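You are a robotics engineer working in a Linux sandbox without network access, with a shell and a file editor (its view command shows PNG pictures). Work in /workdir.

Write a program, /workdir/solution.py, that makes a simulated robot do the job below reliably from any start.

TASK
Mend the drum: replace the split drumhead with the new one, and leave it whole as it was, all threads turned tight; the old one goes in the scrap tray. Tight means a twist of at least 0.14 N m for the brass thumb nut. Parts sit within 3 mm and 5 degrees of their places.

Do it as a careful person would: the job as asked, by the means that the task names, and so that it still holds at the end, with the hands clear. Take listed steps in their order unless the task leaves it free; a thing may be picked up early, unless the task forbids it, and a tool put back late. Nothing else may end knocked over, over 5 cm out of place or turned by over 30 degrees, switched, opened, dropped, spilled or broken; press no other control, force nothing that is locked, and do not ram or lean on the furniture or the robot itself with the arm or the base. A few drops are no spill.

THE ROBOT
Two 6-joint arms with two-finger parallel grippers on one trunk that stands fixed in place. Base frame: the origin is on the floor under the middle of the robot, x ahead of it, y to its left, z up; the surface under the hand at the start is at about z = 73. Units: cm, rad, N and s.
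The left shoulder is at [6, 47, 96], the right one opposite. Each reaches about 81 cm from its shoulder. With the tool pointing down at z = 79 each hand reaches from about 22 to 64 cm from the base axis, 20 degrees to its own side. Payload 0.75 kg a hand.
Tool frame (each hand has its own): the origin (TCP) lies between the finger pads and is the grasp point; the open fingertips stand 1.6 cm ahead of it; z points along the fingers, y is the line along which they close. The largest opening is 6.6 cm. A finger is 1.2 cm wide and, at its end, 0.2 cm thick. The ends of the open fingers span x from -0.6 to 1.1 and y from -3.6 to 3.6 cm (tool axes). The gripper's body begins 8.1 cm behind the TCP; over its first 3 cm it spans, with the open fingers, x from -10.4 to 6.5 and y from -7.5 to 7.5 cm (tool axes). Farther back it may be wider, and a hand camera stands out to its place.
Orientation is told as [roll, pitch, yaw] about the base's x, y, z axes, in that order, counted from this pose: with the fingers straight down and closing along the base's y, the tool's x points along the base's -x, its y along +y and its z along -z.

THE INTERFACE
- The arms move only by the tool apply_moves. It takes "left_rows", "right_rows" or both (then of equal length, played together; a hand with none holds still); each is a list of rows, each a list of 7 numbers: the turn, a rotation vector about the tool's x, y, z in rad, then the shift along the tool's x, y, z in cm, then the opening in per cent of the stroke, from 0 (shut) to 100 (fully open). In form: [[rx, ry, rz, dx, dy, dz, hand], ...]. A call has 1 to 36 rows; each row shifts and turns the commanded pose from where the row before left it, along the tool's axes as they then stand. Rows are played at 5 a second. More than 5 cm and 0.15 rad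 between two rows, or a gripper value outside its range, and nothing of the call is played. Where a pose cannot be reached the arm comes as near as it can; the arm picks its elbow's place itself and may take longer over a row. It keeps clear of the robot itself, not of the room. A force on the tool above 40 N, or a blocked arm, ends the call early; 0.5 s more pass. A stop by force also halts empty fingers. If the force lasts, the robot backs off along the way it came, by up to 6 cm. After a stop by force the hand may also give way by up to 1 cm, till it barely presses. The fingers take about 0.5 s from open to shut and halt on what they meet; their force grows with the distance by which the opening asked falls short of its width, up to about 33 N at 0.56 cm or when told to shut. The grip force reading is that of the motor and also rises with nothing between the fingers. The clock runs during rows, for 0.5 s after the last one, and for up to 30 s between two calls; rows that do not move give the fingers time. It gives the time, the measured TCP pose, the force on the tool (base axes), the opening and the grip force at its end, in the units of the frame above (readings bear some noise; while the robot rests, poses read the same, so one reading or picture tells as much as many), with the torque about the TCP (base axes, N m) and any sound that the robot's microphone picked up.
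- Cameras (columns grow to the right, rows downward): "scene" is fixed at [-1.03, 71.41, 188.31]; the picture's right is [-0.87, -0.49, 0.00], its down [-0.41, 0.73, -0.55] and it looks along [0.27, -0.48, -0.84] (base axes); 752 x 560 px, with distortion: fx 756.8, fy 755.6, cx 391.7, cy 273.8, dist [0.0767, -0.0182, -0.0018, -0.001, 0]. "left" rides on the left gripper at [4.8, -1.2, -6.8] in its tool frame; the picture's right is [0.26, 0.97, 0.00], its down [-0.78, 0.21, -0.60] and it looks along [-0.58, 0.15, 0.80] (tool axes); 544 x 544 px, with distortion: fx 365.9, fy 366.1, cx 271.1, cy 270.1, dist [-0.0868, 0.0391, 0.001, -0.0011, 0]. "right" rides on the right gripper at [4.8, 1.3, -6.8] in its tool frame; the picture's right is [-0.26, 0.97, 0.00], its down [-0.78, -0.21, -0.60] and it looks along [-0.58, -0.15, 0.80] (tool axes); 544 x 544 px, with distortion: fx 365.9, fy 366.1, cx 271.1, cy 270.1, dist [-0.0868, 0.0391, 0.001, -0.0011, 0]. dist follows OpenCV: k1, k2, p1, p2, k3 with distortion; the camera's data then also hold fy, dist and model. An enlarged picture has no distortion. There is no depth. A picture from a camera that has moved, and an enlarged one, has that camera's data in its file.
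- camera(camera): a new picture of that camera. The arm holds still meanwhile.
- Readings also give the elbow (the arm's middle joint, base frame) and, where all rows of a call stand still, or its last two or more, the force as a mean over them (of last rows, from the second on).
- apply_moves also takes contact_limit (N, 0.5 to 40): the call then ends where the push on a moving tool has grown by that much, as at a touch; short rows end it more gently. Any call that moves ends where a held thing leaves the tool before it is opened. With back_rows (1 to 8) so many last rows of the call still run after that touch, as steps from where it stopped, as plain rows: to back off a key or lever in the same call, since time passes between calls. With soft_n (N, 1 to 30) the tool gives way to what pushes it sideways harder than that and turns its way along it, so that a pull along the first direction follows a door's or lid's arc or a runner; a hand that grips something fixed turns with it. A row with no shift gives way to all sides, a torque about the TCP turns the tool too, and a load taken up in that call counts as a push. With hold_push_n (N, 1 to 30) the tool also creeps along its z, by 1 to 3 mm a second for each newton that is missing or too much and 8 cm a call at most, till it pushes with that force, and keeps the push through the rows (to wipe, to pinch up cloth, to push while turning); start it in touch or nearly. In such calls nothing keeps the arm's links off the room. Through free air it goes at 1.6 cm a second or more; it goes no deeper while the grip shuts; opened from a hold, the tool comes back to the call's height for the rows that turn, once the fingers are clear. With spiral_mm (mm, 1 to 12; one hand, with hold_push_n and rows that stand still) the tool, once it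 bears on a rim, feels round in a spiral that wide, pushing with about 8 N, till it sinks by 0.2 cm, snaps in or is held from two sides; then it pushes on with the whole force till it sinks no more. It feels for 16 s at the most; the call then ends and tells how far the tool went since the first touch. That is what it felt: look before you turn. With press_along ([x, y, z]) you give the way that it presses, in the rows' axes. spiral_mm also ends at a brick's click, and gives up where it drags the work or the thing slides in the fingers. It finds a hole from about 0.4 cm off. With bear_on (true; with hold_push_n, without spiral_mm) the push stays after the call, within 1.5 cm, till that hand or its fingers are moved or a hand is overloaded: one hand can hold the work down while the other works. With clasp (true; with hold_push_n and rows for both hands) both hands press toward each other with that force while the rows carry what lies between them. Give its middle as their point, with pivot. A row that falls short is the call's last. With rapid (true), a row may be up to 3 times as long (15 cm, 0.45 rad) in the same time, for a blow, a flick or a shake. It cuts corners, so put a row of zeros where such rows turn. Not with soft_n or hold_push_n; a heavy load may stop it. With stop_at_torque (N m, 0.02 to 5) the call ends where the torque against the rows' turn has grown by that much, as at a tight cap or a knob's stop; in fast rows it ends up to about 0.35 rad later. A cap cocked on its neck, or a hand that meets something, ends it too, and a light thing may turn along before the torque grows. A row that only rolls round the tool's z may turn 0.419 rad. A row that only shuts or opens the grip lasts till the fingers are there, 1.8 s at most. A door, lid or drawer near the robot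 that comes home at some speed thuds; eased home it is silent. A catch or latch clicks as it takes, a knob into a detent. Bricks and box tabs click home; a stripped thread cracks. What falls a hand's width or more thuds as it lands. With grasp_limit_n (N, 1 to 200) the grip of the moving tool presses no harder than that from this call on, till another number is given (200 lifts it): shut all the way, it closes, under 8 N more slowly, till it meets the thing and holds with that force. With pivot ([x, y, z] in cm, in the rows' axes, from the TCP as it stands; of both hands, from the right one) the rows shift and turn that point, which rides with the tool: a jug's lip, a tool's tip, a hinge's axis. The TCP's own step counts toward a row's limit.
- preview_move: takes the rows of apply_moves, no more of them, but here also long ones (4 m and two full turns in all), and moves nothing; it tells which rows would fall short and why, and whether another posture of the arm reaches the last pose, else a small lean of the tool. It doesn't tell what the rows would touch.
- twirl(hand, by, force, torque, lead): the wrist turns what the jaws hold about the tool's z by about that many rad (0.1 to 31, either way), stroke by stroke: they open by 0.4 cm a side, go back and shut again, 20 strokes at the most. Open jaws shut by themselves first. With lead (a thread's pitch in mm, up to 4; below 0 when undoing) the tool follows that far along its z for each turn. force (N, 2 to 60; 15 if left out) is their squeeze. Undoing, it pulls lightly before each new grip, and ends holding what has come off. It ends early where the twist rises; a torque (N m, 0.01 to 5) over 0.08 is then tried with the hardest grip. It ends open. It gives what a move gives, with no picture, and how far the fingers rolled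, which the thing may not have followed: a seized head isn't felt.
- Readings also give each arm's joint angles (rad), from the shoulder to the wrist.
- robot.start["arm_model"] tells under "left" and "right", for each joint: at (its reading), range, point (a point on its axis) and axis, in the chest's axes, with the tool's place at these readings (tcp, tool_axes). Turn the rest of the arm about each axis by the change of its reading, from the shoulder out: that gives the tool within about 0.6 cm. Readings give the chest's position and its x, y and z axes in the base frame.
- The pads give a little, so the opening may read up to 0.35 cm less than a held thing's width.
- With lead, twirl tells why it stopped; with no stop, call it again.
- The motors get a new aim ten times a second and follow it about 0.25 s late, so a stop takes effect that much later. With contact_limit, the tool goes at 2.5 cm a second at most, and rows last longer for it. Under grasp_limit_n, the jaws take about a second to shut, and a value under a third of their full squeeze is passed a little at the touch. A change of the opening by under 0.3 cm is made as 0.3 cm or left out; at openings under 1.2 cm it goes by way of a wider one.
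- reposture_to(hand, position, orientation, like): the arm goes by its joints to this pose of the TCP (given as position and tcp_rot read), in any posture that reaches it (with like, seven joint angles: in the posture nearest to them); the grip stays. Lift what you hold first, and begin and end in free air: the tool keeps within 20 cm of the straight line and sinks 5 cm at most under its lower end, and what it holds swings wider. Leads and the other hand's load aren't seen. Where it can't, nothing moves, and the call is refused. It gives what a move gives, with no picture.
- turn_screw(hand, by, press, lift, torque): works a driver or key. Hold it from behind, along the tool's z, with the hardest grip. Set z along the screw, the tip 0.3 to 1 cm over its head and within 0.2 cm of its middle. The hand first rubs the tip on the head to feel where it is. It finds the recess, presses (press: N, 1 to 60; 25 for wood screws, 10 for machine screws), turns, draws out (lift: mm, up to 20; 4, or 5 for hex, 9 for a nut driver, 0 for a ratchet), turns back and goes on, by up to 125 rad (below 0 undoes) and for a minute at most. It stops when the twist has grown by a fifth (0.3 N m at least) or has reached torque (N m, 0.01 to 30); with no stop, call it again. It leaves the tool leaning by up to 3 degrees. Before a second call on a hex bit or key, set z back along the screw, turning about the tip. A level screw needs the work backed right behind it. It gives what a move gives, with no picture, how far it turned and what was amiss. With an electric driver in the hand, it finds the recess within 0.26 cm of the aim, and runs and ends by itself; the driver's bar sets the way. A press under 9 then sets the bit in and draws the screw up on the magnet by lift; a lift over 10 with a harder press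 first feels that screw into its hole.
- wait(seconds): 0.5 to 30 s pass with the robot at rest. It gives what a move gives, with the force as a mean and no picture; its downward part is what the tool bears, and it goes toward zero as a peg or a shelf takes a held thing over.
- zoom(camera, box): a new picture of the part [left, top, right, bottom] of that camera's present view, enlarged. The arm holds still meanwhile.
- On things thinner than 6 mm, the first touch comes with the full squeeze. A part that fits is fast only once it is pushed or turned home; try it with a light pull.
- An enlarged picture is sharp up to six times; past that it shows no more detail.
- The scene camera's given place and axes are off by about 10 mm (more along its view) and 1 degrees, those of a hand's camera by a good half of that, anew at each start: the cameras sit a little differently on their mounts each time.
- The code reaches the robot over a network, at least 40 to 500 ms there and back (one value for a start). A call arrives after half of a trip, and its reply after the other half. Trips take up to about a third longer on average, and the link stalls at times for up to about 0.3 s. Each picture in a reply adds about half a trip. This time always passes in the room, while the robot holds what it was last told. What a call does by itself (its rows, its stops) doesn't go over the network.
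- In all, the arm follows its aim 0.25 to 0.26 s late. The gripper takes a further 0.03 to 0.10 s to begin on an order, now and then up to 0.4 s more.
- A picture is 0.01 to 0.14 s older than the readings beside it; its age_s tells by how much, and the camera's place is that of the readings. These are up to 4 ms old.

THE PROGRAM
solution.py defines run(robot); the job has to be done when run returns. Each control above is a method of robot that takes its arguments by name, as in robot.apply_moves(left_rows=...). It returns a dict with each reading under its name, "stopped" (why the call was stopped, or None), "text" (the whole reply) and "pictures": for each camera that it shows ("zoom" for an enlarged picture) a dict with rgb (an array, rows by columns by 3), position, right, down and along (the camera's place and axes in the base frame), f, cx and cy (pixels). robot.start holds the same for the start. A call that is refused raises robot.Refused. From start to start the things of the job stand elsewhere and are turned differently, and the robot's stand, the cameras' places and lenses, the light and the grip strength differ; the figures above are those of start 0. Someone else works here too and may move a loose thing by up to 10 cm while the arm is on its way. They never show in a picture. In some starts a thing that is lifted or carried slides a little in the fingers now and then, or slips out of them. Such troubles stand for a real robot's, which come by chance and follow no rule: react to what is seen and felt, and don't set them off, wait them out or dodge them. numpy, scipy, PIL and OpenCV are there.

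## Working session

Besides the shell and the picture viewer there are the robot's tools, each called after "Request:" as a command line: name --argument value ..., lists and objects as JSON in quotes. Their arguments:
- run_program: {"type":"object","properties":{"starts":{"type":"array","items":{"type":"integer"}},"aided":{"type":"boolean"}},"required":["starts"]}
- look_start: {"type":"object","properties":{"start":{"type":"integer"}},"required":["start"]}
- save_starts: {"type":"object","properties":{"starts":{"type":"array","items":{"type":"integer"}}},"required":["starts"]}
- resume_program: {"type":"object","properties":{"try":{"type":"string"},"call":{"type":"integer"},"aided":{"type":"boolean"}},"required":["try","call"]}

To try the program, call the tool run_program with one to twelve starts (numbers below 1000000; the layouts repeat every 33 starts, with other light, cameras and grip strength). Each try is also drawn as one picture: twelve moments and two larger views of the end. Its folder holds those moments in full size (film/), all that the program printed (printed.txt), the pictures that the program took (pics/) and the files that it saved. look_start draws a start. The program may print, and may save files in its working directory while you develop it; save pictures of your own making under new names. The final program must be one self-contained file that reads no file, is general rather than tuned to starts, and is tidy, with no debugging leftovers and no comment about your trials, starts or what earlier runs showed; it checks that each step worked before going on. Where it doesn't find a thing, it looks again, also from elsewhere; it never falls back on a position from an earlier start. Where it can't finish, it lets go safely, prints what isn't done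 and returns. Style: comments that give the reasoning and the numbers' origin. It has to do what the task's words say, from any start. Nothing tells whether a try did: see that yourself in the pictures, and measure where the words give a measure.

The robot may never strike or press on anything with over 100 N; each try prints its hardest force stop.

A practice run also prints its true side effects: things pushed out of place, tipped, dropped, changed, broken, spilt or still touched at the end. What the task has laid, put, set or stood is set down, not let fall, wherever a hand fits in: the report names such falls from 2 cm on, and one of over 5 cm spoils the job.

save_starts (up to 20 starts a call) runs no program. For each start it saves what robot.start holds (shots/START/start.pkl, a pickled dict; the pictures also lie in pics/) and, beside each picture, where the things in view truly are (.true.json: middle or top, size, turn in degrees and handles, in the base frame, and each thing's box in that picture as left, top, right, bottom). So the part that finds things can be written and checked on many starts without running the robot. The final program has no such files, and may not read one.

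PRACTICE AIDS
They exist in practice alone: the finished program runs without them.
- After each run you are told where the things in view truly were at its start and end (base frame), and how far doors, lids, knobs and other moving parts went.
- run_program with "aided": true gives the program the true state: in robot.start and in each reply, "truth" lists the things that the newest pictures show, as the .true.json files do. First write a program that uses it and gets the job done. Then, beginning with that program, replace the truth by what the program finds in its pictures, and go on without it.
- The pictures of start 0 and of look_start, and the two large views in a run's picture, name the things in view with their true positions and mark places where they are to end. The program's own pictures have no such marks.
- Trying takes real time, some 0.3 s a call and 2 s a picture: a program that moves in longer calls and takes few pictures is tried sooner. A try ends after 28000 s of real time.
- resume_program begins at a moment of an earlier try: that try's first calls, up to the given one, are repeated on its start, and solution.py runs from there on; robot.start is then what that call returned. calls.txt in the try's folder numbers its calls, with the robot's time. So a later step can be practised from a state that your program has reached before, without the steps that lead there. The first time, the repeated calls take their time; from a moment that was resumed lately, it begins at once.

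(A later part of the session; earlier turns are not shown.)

```bash
cd /workdir && ls && wc -l parts/*.py && cat dev/build.py && cat dev/dbg.py && cat dev/e26.py
```

```text
dev
parts
pics
runs
shots
solution.py
start0
   132 parts/00_base.py
   229 parts/10_vision.py
   162 parts/15_models.py
   108 parts/17_find.py
    72 parts/18_bench.py
   236 parts/20_arm.py
    66 parts/30_calib.py
   216 parts/40_workshop.py
   104 parts/50_shift.py
   193 parts/60_nuts.py
   143 parts/70_hoop.py
   275 parts/75_heads.py
   148 parts/80_tighten.py
  2084 total
import sys,glob,base64,zlib,re
# usage: build.py [dev files...] [checkpoint.pkl]
src=''.join(open(f).read() for f in sorted(glob.glob('/workdir/parts/*.py')))
args=sys.argv[1:]
if args:
    ck=[a for a in args if a.endswith('.pkl')]
    src+=open('/workdir/dev/dbg.py').read()
    src+='\nCK = %r\n'%(base64.b64encode(zlib.compress(open(ck[0],'rb').read())) if ck else None)
    src+=''.join(open(a).read() for a in args if a.endswith('.py'))
else:
    src=''.join(l for l in src.splitlines(True) if not l.rstrip().endswith('#dbg'))
compile(src,'solution.py','exec')
open('/workdir/solution.py','w').write(src)


import pickle, sys, time, os
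np.set_printoptions(precision=3, suppress=True, linewidth=190)
class Rec:
    """Development wrapper: counts calls, keeps a log."""
    def __init__(s, robot, n=0):
        s._r, s.n, s.start, s.Refused = robot, n, robot.start, robot.Refused
        s.t = 0; s.truth = robot.start.get('truth')
    def __getattr__(s, name):
        f = getattr(s._r, name)
        def g(**k):
            r = f(**k); s.n += 1; s.t = r.get('time_s', s.t); s.truth = r.get('truth', s.truth)
            extra = [l for l in r['text'].split('\n') if not l.startswith(('time_s', 'left_', 'right_', 'chest', 'taken')) and 'joints allow' not in l and 'times; it' not in l]
            if r['stopped'] or extra: LOG('   call', s.n, name, '|', r['stopped'], '|', ' / '.join(extra))
            return r
        return g
    def __getstate__(s): return {}
    def __setstate__(s, d): pass
def LOG(*a):
    with open('log.txt', 'a') as f: print(*a, file=f)
NP = [0]
def keep(shot, name, *draw):
    NP[0] += 1
    k = 1
    im = shot.rgb[:, :, ::-1].copy()
    for outline, T in draw:
        for u in edge_samples(shot, outline, T)[0]:
            im[int(round(u[1])), int(round(u[0]))] = (0, 255, 0)
    name = name.replace(' ', '')
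    cv2.imwrite(f'k{NP[0]:03d}_{name}.jpg', im, [cv2.IMWRITE_JPEG_QUALITY, 93])
    d = {a: b for a, b in shot.__dict__.items() if a not in ('light', 'warmth', 'planes')}
    pickle.dump((d, [T for _, T in draw]), open(f'k{NP[0]:03d}_{name}.pkl', 'wb'))
    with open('log.txt', 'a') as f: f.write(f'[{NP[0]}] ')
def things(robot, name):
    return [t for t in (robot.truth or []) if name in t['name']]
def brief(robot, *names):
    return ' ; '.join(f"{t['name'][-9:]} {t['centre']} y{t['yaw']} t{t['tilt']}" for n in names for t in things(robot, n) if 'centre' in t)
import types, base64, zlib
def _register():
    m = types.ModuleType(__name__); m.__dict__.update(globals()); sys.modules[__name__] = m
def near_truth(robot, name, T):
    t = [t for t in things(robot, name) if 'centre' in t]
    t = min(t, key=lambda t: norm(np.array(t['centre'][:2]) - T[:2, 3])) if t else None
    return t and f"{t['centre']} y{t['yaw']} t{t['tilt']}"
def checkpoint(job, note=''):
    _register(); robot = job.arms[0].robot
    replies = [a.reply for a in job.arms]
    for a in job.arms: a.reply = {k: v for k, v in a.reply.items() if k not in ('pictures', 'truth')}
    pickle.dump((job, robot.n), open(f'ck{robot.n:04d}.pkl', 'wb'))
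    LOG('== checkpoint', robot.n, 't', robot.t, note)
def restore(robot):
    _register()
    job, n = pickle.loads(zlib.decompress(base64.b64decode(CK)))
    robot = Rec(robot, n)
    for a in job.arms: a.robot = robot
    return job
def TRIM(side, *a):
    with open('trim.txt', 'a') as f: print(side, *np.round(np.concatenate(a) * 1000, 2), file=f)
class Job(Tightening): pass
def run(robot):
    job = restore(robot); robot = job.arms[0].robot
    job.parked = {k: v[1] if isinstance(v, tuple) else v for k, v in job.parked.items()}
    job.put_nuts_on()
    job.locate(job.drum, job.drum_shape, "drum")
    for k, arm in job.in_reach({k: job.arms for k in range(6)}):
        LOG('#### tighten', k, arm.side)
        if not job.straddle(arm, k, -ROLL): continue
        done = False
        for s in range(2):
            ear = job.gauge_nut(arm, k); job.pinch_nut(arm, k, ear, HARD)
            for i in range(11):
                arm.roll(0.5); t = arm.reply[arm.side + '_moment'][2]; before = job.drum.T
                job.see_ear(k, arm.look(), 0.06, .5)
                along = -bearing((inv(before) @ job.drum.T)[:3, 0])
                LOG('   turn', s, i, t, round(along, 3), near_truth(robot, 'nut', arm.T), brief(robot, 'hoop', 'shell'))
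                done = along > 0.05 or t > .24
                if done: break
            if done: break
            job.wind_back(arm, -ROLL); job.nuts[k] -= .087
        job.let_go(arm, NUT_OPEN)
        if not done: break
```

```bash
cd /workdir && cat parts/00_base.py parts/10_vision.py parts/15_models.py
```

```text
import math

import cv2
import numpy as np
from scipy.optimize import least_squares
from scipy.spatial.transform import Rotation

UP = np.array([0.0, 0.0, 1.0])
TOOL_DOWN = np.diag([-1.0, 1.0, -1.0])  # tool axes at roll = pitch = yaw = 0
STROKE = 6.6                            # largest opening, cm


def rot(v):
    """Rotation matrix of a rotation vector."""
    return cv2.Rodrigues(np.asarray(v, float))[0]


def rotvec(R):
    return Rotation.from_matrix(R).as_rotvec()


def pose(p=(0, 0, 0), R=None):
    T = np.eye(4)
    T[:3, 3] = p
    if R is not None:
        T[:3, :3] = R
    return T


def inv(T):
    return pose(-T[:3, :3].T @ T[:3, 3], T[:3, :3].T)


def apply(T, P):
    return np.asarray(P, float) @ T[:3, :3].T + T[:3, 3]


def twist(x):
    """Small pose change from six numbers: shift, then rotation vector."""
    return pose(x[:3], rot(x[3:6]))


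def untwist(T):
    return np.r_[T[:3, 3], rotvec(T[:3, :3])]


def shifted(T, d):
    return pose(T[:3, 3] + d, T[:3, :3])


def blend(A, B, t):
    """The pose a fraction t of the straight way from A to B."""
    turn = rotvec(A[:3, :3].T @ B[:3, :3])
    return pose(A[:3, 3] + t * (B[:3, 3] - A[:3, 3]), A[:3, :3] @ rot(t * turn))


def flat(x, y, z, yaw=0.0):
    return pose([x, y, z], rot(UP * yaw))


def levelled(T, z):
    return flat(T[0, 3], T[1, 3], z, bearing(T[:3, 0]))


def lean_of(T):
    """The angle between a pose's z axis and the vertical."""
    return math.acos(min(1.0, abs(T[2, 2])))


def downward(p, yaw):
    """Tool pose with the fingers straight down; the camera then looks toward yaw."""
    return pose(p, rot(UP * yaw) @ TOOL_DOWN)


def heading(a):
    return np.array([math.cos(a), math.sin(a), 0.0])


def bearing(v):
    return math.atan2(v[1], v[0])


def wrap(a, period=2 * math.pi):
    return (a + period / 2) % period - period / 2


def norm(v):
    return float(np.linalg.norm(v))


def unit(v):
    return v / (np.linalg.norm(v, axis=-1, keepdims=True) + 1e-12)


class Chain:
    """Kinematics of one arm from the robot's own arm model."""

    JOINTS = [0, 1, 3, 4, 5, 6]  # the model's third joint is a dummy

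    def __init__(self, model, chest):
        j = self.JOINTS
        self.rest = np.array(model["at"])[j]
        self.points = np.array(model["point"])[j] + chest
        self.axes = unit(np.array(model["axis"])[j])
        self.limits = np.array(model["range"])[j]
        self.tool = pose(np.array(model["tcp"]) + chest,
                         Rotation.from_matrix(np.array(model["tool_axes"]).T).as_matrix())
        self.shoulder = self.points[1]

    def forward(self, q):
        """Tool pose and Jacobian (base axes) at joint angles q."""
        R, t = np.eye(3), np.zeros(3)
        axes, points = np.empty((6, 3)), np.empty((6, 3))
        for i in range(6):
            axes[i], points[i] = R @ self.axes[i], R @ self.points[i] + t
            R = R @ rot(self.axes[i] * (q[i] - self.rest[i]))
            t = points[i] - R @ self.points[i]
        T = pose(t, R) @ self.tool
        return T, np.vstack([np.cross(axes, T[:3, 3] - points).T, axes.T])

    def inverse(self, T, q):
        """Joint angles near q for the tool pose T, or None."""
        q = np.array(q, float)
        for _ in range(40):
            now, J = self.forward(q)
            e = np.r_[T[:3, 3] - now[:3, 3], 20 * rotvec(T[:3, :3] @ now[:3, :3].T)]
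            if norm(e) < 2e-3:
                return q
            J[3:] *= 20
            d = np.linalg.solve(J.T @ J + 1e-2 * np.eye(6), J.T @ e)
            q += d * min(1.0, 0.4 / np.abs(d).max())
        return None


# ---------------------------------------------------------------- pictures

class Shot:
    """A picture with its camera pose and two feature planes: brightness and warmth.

    Warmth, (R - B) / (R + B), hardly depends on shading: brass is about 0.42, the table
    0.13, steel and the new head 0, the shell -0.3.
    """

    def __init__(self, picture):
        self.rgb = picture["rgb"]
        self.height, self.width = self.rgb.shape[:2]
        self.focal = np.array([picture["f"], picture.get("fy", picture["f"])])
        self.centre = np.array([picture["cx"], picture["cy"]])
        self.lens = np.array(picture.get("dist", np.zeros(5)), float)
        axes = np.array([picture["right"], picture["down"], picture["along"]]).T
        self.T = pose(picture["position"], Rotation.from_matrix(axes).as_matrix())
        x = cv2.GaussianBlur(self.rgb.astype(np.float32), (0, 0), 0.8)
        self.light = np.sqrt(x.mean(2) / 64)
        self.warmth = (x[..., 0] - x[..., 2]) / (x[..., 0] + x[..., 2] + 30)
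        self.planes = np.dstack([self.light, self.warmth])
        self.hidden = np.zeros((self.height, self.width), np.uint8)

    def project(self, X):
        """Pixels of points in the camera's frame."""
        n = np.clip(X[..., :2] / np.maximum(X[..., 2:], 0.5), -1.5, 1.5)
        x, y = n[..., 0], n[..., 1]
        k1, k2, p1, p2 = self.lens[:4]
        r = x * x + y * y
        g = 1 + r * (k1 + k2 * r)
        return np.stack([x * g + 2 * p1 * x * y + p2 * (r + 2 * x * x),
                         y * g + p1 * (r + 2 * y * y) + 2 * p2 * x * y], -1) * self.focal + self.centre

    def pixels(self, P):
        return self.project(apply(inv(self.T), P))

    def on_plane(self, uv, z):
        """Where the rays of these pixels meet the level plane at height z."""
        K = np.array([[self.focal[0], 0, self.centre[0]], [0, self.focal[1], self.centre[1]], [0, 0, 1]])
        n = cv2.undistortPoints(np.asarray(uv, float).reshape(-1, 1, 2), K, self.lens)[:, 0]
        rays = np.c_[n, np.ones(len(n))] @ self.T[:3, :3].T
        return self.T[:3, 3] + rays * ((z - self.T[2, 3]) / np.minimum(rays[:, 2:], -1e-3))

    def shows(self, uv):
        i = np.round(uv).astype(int)
        u, v = i[..., 0], i[..., 1]
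        inside = (u >= 2) & (v >= 2) & (u < self.width - 2) & (v < self.height - 2)
        return inside & (self.hidden[np.clip(v, 0, self.height - 1), np.clip(u, 0, self.width - 1)] == 0)

    def hide(self, P, margin=4):
        """Mark the convex hull of these points as covering the view."""
        X = apply(inv(self.T), P)
        X = X[X[:, 2] > 1.0]
        if len(X) > 2:
            hull = cv2.convexHull(np.round(self.project(X)).astype(np.int32))
            cv2.fillConvexPoly(self.hidden, hull, 1)
            cv2.polylines(self.hidden, [hull], True, 1, 2 * margin + 1)


# What an edge has on its inner side; it decides which change across the edge counts.
ANY, BRASS, BLUE, DARK, LIGHT = range(5)


class Outline:
    """The edges of a thing as seen from `eye`, and the solids that may cover them."""

    def __init__(self, eye):
        self.eye = eye
        self.edges, self.tubes, self.boxes = [], [], []
        self.detail = 2 if 0 < eye[2] < 23 else 1  # from close by, edges are longer in the picture

    def add(self, P, along, outward, kind):
        self.edges.append([P, np.broadcast_to(along, P.shape), np.broadcast_to(outward, P.shape),
                           np.broadcast_to(kind, len(P))])

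    def circle(self, c, r, z, n, kind=ANY, facing=0):
        """A level circle; facing = 1 keeps only the arc toward the eye, -1 the arc away."""
        a = (np.arange(n * self.detail) + 0.5) * 2 * math.pi / (n * self.detail)
        e = np.c_[np.cos(a), np.sin(a), 0 * a]
        P = e * r + [c[0], c[1], z]
        keep = ((self.eye - P) * e).sum(1) * facing >= 0
        self.add(P, np.cross(UP, e), e, np.where(keep, kind, -1))

    def flanks(self, c, r, z0, z1, n, kind=ANY):
        """The two silhouette lines of an upright cylinder."""
        v = self.eye[:2] - c[:2]
        half = math.acos(min(1.0, r / (norm(v) + 1e-9)))
        for a in (bearing(v) + half, bearing(v) - half):
            foot = heading(a) * r + [c[0], c[1], 0]
            self.line(foot + UP * z0, foot + UP * z1, n, heading(a), kind if half > 0 else -1)

    def line(self, A, B, n, outward, kind=ANY):
        t = (np.arange(n * self.detail) + 0.5) / (n * self.detail)
        self.add(A + t[:, None] * (B - A), unit(B - A), outward, kind)

    def in_sight(self, P):
        """Which points no solid covers; solids are shrunk a little so that their own edges pass."""
        e = 0.03
        d = unit(self.eye - P)
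        d = np.where(np.abs(d) < 1e-6, 1e-6, d)
        clear = np.ones(len(P), bool)
        for c, inner, outer, z0, z1 in self.tubes:
            ta, tb = (z0 + e - P[:, 2]) / d[:, 2], (z1 - e - P[:, 2]) / d[:, 2]
            t0, t1 = np.maximum(np.minimum(ta, tb), 0), np.maximum(ta, tb)
            o, v = P[:, :2] - c[:2], d[:, :2]
            nearest = np.clip(-(o * v).sum(1) / (v * v).sum(1), t0, t1)
            r0, r1, rn = (np.linalg.norm(o + t[:, None] * v, axis=1) for t in (t0, t1, nearest))
            clear &= ~((t1 > t0) & (rn < outer - e) & (np.maximum(r0, r1) > inner + e))
        for yaw, low, high in self.boxes:
            R = rot(UP * yaw)
            o, v = P @ R, d @ R
            v = np.where(np.abs(v) < 1e-6, 1e-6, v)
            ta, tb = (np.array(low) + e - o) / v, (np.array(high) - e - o) / v
            clear &= np.maximum(np.minimum(ta, tb).max(1), 0) >= np.maximum(ta, tb).min(1)
        return clear


def edge_samples(shot, outline_of, T, cover=None):
    """The visible edge points of a thing at pose T: pixels, normals in the picture, kinds, and
    how far each moves along its normal for a twist of the thing about its own origin."""
    C = inv(shot.T) @ T
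    outline = outline_of(inv(C)[:3, 3])
    P, along, outward, kind = (np.concatenate(x) for x in zip(*outline.edges))
    X = apply(C, P)
    keep = (kind >= 0) & (X[:, 2] > 2) & shot.shows(shot.project(X))
    keep[keep] = outline.in_sight(P[keep])
    if cover is not None:
        cover_of, at = cover
        keep[keep] = cover_of(apply(inv(at), shot.T[:3, 3])).in_sight(apply(inv(at) @ T, P[keep]))
    P, X, along, outward, kind = P[keep], X[keep], along[keep], outward[keep], kind[keep]
    uv = shot.project(X)
    G = np.stack([(shot.project(X + 0.01 * C[:3, i]) - uv) / 0.01 for i in range(3)], -1)
    normal = unit(np.einsum("nij,nj->ni", G, along)[:, ::-1] * [1, -1])
    a = np.einsum("ni,nij->nj", normal, G)
    sign = np.where((a * outward).sum(1) < 0, -1.0, 1.0)[:, None]
    return uv, normal * sign, kind, np.c_[a, np.cross(P, a)] * sign


def edge_strength(shot, uv, normal, kind, reach):
    """Edge strength (0 to 1) at each pixel step within `reach` along each normal."""
    steps = np.arange(-reach - 1, reach + 2)
    grid = (uv[:, None] + steps[None, :, None] * normal[:, None]).astype(np.float32)
    aside = (normal[:, None, ::-1] * [1, -1]).astype(np.float32)
    v = sum(cv2.remap(shot.planes, grid + j * aside, None, cv2.INTER_LINEAR,
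                      borderMode=cv2.BORDER_REPLICATE) for j in (-1, 0, 1)) / 3
    slope = (v[:, 2:] - v[:, :-2]) / 2
    light, warmth, k = slope[..., 0], slope[..., 1], kind[:, None]
    s = np.select([k == ANY, k == BRASS, k == BLUE, k == DARK, k == LIGHT],
                  [np.hypot(light, 1.5 * warmth), -warmth, warmth, light, -light])
    s = np.maximum(s, 0) * shot.shows(grid[:, 1:-1])
    return s / (s + 0.03)  # 0.03 a pixel is a clear edge; glints count for little more


class Fit:
    """A fitted pose, the share of its edges that were found, and its information matrix."""

    def __init__(self, T, share=0.0, count=0, information=None):
        self.T, self.share, self.count, self.information = T, share, count, information


def fit_edges(shots, outline_of, T, spread, reaches=(12, 6, 4), prior=None, cover=None):
    """Move the pose T until the thing's outline lies on the edges in the shots.

    `spread` is the prior's standard deviation for each part of the twist. Each point is drawn
    softly toward all edges near it, over a shrinking range, so a wrong neighbour seldom wins.
    """
    prior = T if prior is None else prior
    stiffness = np.diag(1 / np.array(spread, float) ** 2)
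    for reach in reaches:
        parts = []
        for shot in shots:
            uv, normal, kind, J = edge_samples(shot, outline_of, T, cover)
            if len(uv):
                parts.append((edge_strength(shot, uv, normal, kind, reach + 2), kind, J))
        if sum(len(p[1]) for p in parts) < 8:
            return Fit(T)
        s, kind, J = (np.concatenate(x) for x in zip(*parts))
        left, mid, right = s[:, :-2], s[:, 1:-1], s[:, 2:]
        peak = (mid >= left) & (mid > right) & (mid > 0.21)
        place = np.arange(-reach - 1, reach + 2) + peak * 0.5 * (left - right) / np.minimum(
            left - 2 * mid + right, -1e-9)
        trust = np.where(kind == ANY, 1.0, 2.0)
        strength = peak * mid * trust[:, None]
        x0, x = untwist(inv(prior) @ T), np.zeros(6)
        for sigma in np.geomspace(reach / 2, max(reach / 8, 0.8), 8):
            gap = place - (J @ x)[:, None]
            w = strength * np.exp(-0.5 * (gap / sigma) ** 2)
            total = w.sum(1)
            pull = (w * gap).sum(1) / (total + 1e-9)
            # Neighbouring points err alike, so each counts as if it were three sigma uncertain.
            weight = trust * total / (total + 0.15) / (3 * sigma) ** 2
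            H = (J.T * weight) @ J
            x += np.linalg.solve(H + stiffness, J.T @ (weight * pull) - stiffness @ (x0 + x))
        T = T @ twist(x)
    return Fit(T, float((total > 0.15).mean()), len(total), H)


def search_edges(shots, outline_of, T, twists, blur=2.0, cover=None):
    """Of many small twists of T, the one that puts most of the outline on edges."""
    score = np.zeros(len(twists))
    for shot in shots:
        uv, normal, kind, J = edge_samples(shot, outline_of, T, cover)
        if not len(uv):
            continue
        moves = np.round(twists @ J.T).astype(np.int32)
        reach = int(min(np.abs(moves).max() + 1, 120))
        s = edge_strength(shot, uv, normal, kind, reach).astype(np.float32)
        s = cv2.GaussianBlur(s * s, (0, 0), sigmaX=blur, sigmaY=0.01)
        s = (s - s.mean(1, keepdims=True)) * np.where(kind == ANY, 1, 2)[:, None]
        score += s[np.arange(len(uv)), np.clip(moves + reach, 0, 2 * reach)].sum(1)
    return T @ twist(twists[score.argmax()])


def lattice(*ranges):
    """All twists on a grid; each range is (half width, step), or None for a part held at zero."""
    axes = [np.zeros(1) if r is None else np.arange(-r[0], r[0] + r[1] / 2, r[1]) for r in ranges]
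    axes += [np.zeros(1)] * (6 - len(axes))
    return np.stack(np.meshgrid(*axes), -1).reshape(-1, 6)


def brass_spots(shot):
    """Middle pixel and area of each brass-coloured patch."""
    table = np.percentile(shot.warmth[shot.light > 1.0], 75) if (shot.light > 1.0).any() else 0.13
    mask = (shot.warmth > np.clip(table, 0.08, 0.2) + 0.16) & (shot.light > 0.6) & (shot.hidden == 0)
    mask = cv2.morphologyEx(mask.astype(np.uint8), cv2.MORPH_OPEN, np.ones((3, 3), np.uint8))
    _, _, stats, middles = cv2.connectedComponentsWithStats(mask)
    return middles[1:], stats[1:, cv2.CC_STAT_AREA]


# ---------------------------------------------------------------- the parts' shapes
# Sizes in cm, measured on close pictures; heights count from the table under the shell.

TABLE = 73.0
ORIGIN, NOTHING = np.zeros(3), np.zeros((0, 3))
STUD_CIRCLE, STUD_R, STUD_TOP = 10.4, 0.27, 6.3
SHELL_R, SHELL_TOP = 7.57, 5.5
RING_R, RING_FOOT, RING_TOP = 8.37, 4.3, 5.0              # a head, seated on the shell
SKIN_R, SKIN = 7.8, 5.7
HOOP_IN, HOOP_OUT, HOOP_TOP = 7.9, 8.37, 6.86
EAR_END, EAR_HALF, EAR_TOP, HOLE_R = 11.46, 1.06, 5.33, 0.43
NUT_R, FACE_R, NECK_R, BORE_R = 1.05, 0.98, 0.6, 0.31
NECK_H, KNURL_TOP, NUT_H = 1.35, 2.3, 2.47
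TRAY_HALF, TRAY_TOP, TRAY_FLOOR = 11.0, 2.8, 0.4
REST_R, REST_TOP = 5.0, 5.0                               # the block under the new head
TIP, PAD_MIDDLE = 1.6, 0.37                               # the fingertips along the tool's z and x


def stud(k):
    return heading(k * math.pi / 3) * STUD_CIRCLE


def finger_edges(width, side, back):
    """Far inner and near outer edge of a finger, `back` cm behind its tip (tool frame)."""
    return (np.array([-0.117 - 0.357 * back, side * (width / 2 + 0.097 * back), TIP - back]),
            np.array([0.859 + 0.202 * back, side * (width / 2 + 0.18 + 0.426 * back), TIP - back]))


def open_fingers(eye):
    o = Outline(eye)
    for side in (1, -1):
        outward = np.array([0.0, side, 0.0])
        o.line(finger_edges(STROKE, side, 0.1)[0], finger_edges(STROKE, side, 4.5)[0], 24, -outward, DARK)
        o.line(finger_edges(STROKE, side, 0.15)[1], finger_edges(STROKE, side, 2.2)[1], 20, outward, DARK)
        y = side * (STROKE / 2 + 0.014)
        o.line(np.array([0.0, y, TIP]), np.array([0.7, y, TIP]), 8, -outward, DARK)
    return o


def finger_hulls(width):
    """Convex pieces that together cover both fingers (tool frame)."""
    for side in (1, -1):
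        blade = []
        for back in range(9):
            far, near = finger_edges(width, side, back)
            blade += [far, near, [near[0], side * width / 2, near[2]], [far[0], near[1], far[2]]]
        yield np.array(blade)
        yield np.array([[x, side * (width / 2 + y), z] for x in (-2.0, 1.45)
                        for y in (1.2, 3, 5, 8) for z in (-0.6, -2.5, -4.5, -6)])


def add_nut(o, c, z):
    """A thumb nut standing on its neck at height z."""
    o.tubes += [(c, -1, NUT_R, z + NECK_H, z + KNURL_TOP), (c, -1, NECK_R, z, z + NECK_H)]
    if o.detail == 1:
        o.circle(c, BORE_R, z + NUT_H, 12, DARK)
        o.circle(c, NUT_R, z + (KNURL_TOP + NUT_H) / 2, 24, BRASS, facing=-1)
    else:  # from close by, glints and mirrored things change the colours
        o.circle(c, BORE_R, z + NUT_H, 12)
        o.circle(c, FACE_R, z + NUT_H, 24)
    o.circle(c, NUT_R, z + NECK_H, 24, BRASS if o.detail == 1 else ANY, facing=1)
    o.flanks(c, NUT_R, z + NECK_H, z + KNURL_TOP, 4, BRASS)
    o.flanks(c, NECK_R, z, z + NECK_H, 4, BRASS)


def add_hoop(o):
    o.tubes.append((ORIGIN, HOOP_IN, HOOP_OUT, RING_TOP, HOOP_TOP))
    o.circle(ORIGIN, HOOP_IN, HOOP_TOP, 90)
    o.circle(ORIGIN, HOOP_OUT, HOOP_TOP, 90, facing=-1 if o.detail == 1 else 0)
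    for k in range(6):
        yaw = k * math.pi / 3
        e, t, z = heading(yaw), heading(yaw + math.pi / 2), UP * EAR_TOP
        o.boxes.append((yaw, [HOOP_IN, -EAR_HALF, RING_TOP], [EAR_END, EAR_HALF, EAR_TOP]))
        for s in (t, -t):
            o.line(e * 8.5 + s * EAR_HALF + z, e * EAR_END + s * EAR_HALF + z, 7, s)
        o.line(e * EAR_END - t * EAR_HALF + z, e * EAR_END + t * EAR_HALF + z, 5, e)


def add_ear(o):
    """One ear with its bare stud, about the middle of its hole; x points outward."""
    o.detail = 2
    o.tubes += [(-stud(0), HOOP_IN, HOOP_OUT + 0.15, -1.0, HOOP_TOP - EAR_TOP),
                (ORIGIN, -1, STUD_R, 0, STUD_TOP - EAR_TOP)]
    e, t = heading(0), heading(math.pi / 2)
    end = e * (EAR_END - STUD_CIRCLE)
    for s in (t, -t):
        o.line(s * EAR_HALF - 1.7 * e, s * EAR_HALF + end, 10, s)
    o.line(end - t * EAR_HALF, end + t * EAR_HALF, 10, e)
    o.circle(ORIGIN, HOLE_R, 0, 8)


def add_stud_end(o):
    """The part of a stud that stands out of its ear; its end is chamfered."""
    o.detail = 2
    o.circle(ORIGIN, STUD_R - 0.06, STUD_TOP - EAR_TOP, 10)
    o.flanks(ORIGIN, STUD_R, 0.1, STUD_TOP - EAR_TOP, 2)


def add_shell(o, stud_top):
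    o.tubes.append((ORIGIN, -1, SHELL_R, 0, SHELL_TOP))
    o.circle(ORIGIN, SHELL_R, 0, 60, BLUE, facing=1)
    o.flanks(ORIGIN, SHELL_R, 0, RING_FOOT, 5, BLUE)
    for k in range(6):
        o.boxes.append((k * math.pi / 3, [7.5, -0.6, 1.4], [11.1, 0.6, 2.6]))
        o.flanks(stud(k), STUD_R, 2.6, stud_top, round(2.2 * (stud_top - 2.6)))


def add_head(o):
    o.tubes += [(ORIGIN, -1, RING_R, RING_FOOT, RING_TOP), (ORIGIN, -1, SKIN_R, RING_TOP, SKIN)]
    o.circle(ORIGIN, SKIN_R, SKIN, 90, LIGHT)
    o.circle(ORIGIN, RING_R, RING_FOOT, 90, facing=1)
    o.circle(ORIGIN, RING_R, RING_TOP, 90, facing=-1)


def add_tray(o):
    for k in range(4):
        e, t = heading(k * math.pi / 2), heading((k + 1) * math.pi / 2)
        middle = e * TRAY_HALF + UP * (0 if o.eye @ e > TRAY_HALF else TRAY_TOP)
        o.line(middle - 9 * t, middle + 9 * t, 30, e, BLUE)


class Shape:
    """What the finder needs to know of a thing: its outline, the rim to look for first (half
    width and height; round unless it has four corners), and how often it repeats in a turn."""

    def __init__(self, draw, rim, height, repeats):
        self.draw, self.rim, self.height, self.repeats = draw, rim, height, repeats

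    def __call__(self, eye):
        o = Outline(eye)
        self.draw(o)
        return o


def drum_shape(nuts, hoop, head):
    """The drum as far as it is put together; `nuts` tells how high each stands above its ear."""
    def draw(o):
        add_shell(o, RING_TOP if hoop else STUD_TOP)
        if hoop:
            add_hoop(o)
            o.tubes.append((ORIGIN, -1, RING_R, RING_FOOT, RING_TOP))
            o.circle(ORIGIN, RING_R, RING_FOOT, 60, facing=1)
        elif head:
            add_head(o)
        else:
            o.circle(ORIGIN, SHELL_R, SHELL_TOP, 90, facing=-1)
        for k, lift in nuts.items():
            add_nut(o, stud(k), EAR_TOP + lift)
    if hoop:
        return Shape(draw, HOOP_IN, HOOP_TOP, 6)
    return Shape(draw, SKIN_R, SKIN, 6) if head else Shape(draw, SHELL_R, SHELL_TOP, 6)


NUT = Shape(lambda o: add_nut(o, ORIGIN, 0.0), NUT_R, NUT_H, 0)
EAR = Shape(add_ear, HOLE_R, 0.0, 1)
STUD_END = Shape(add_stud_end, STUD_R, 0.0, 0)
HOOP = Shape(add_hoop, HOOP_IN, HOOP_TOP, 6)
SHELL = Shape(lambda o: add_shell(o, STUD_TOP), SHELL_R, SHELL_TOP, 6)
HEAD = Shape(add_head, SKIN_R, SKIN, 0)
TRAY = Shape(add_tray, TRAY_HALF, TRAY_TOP, 4)
```

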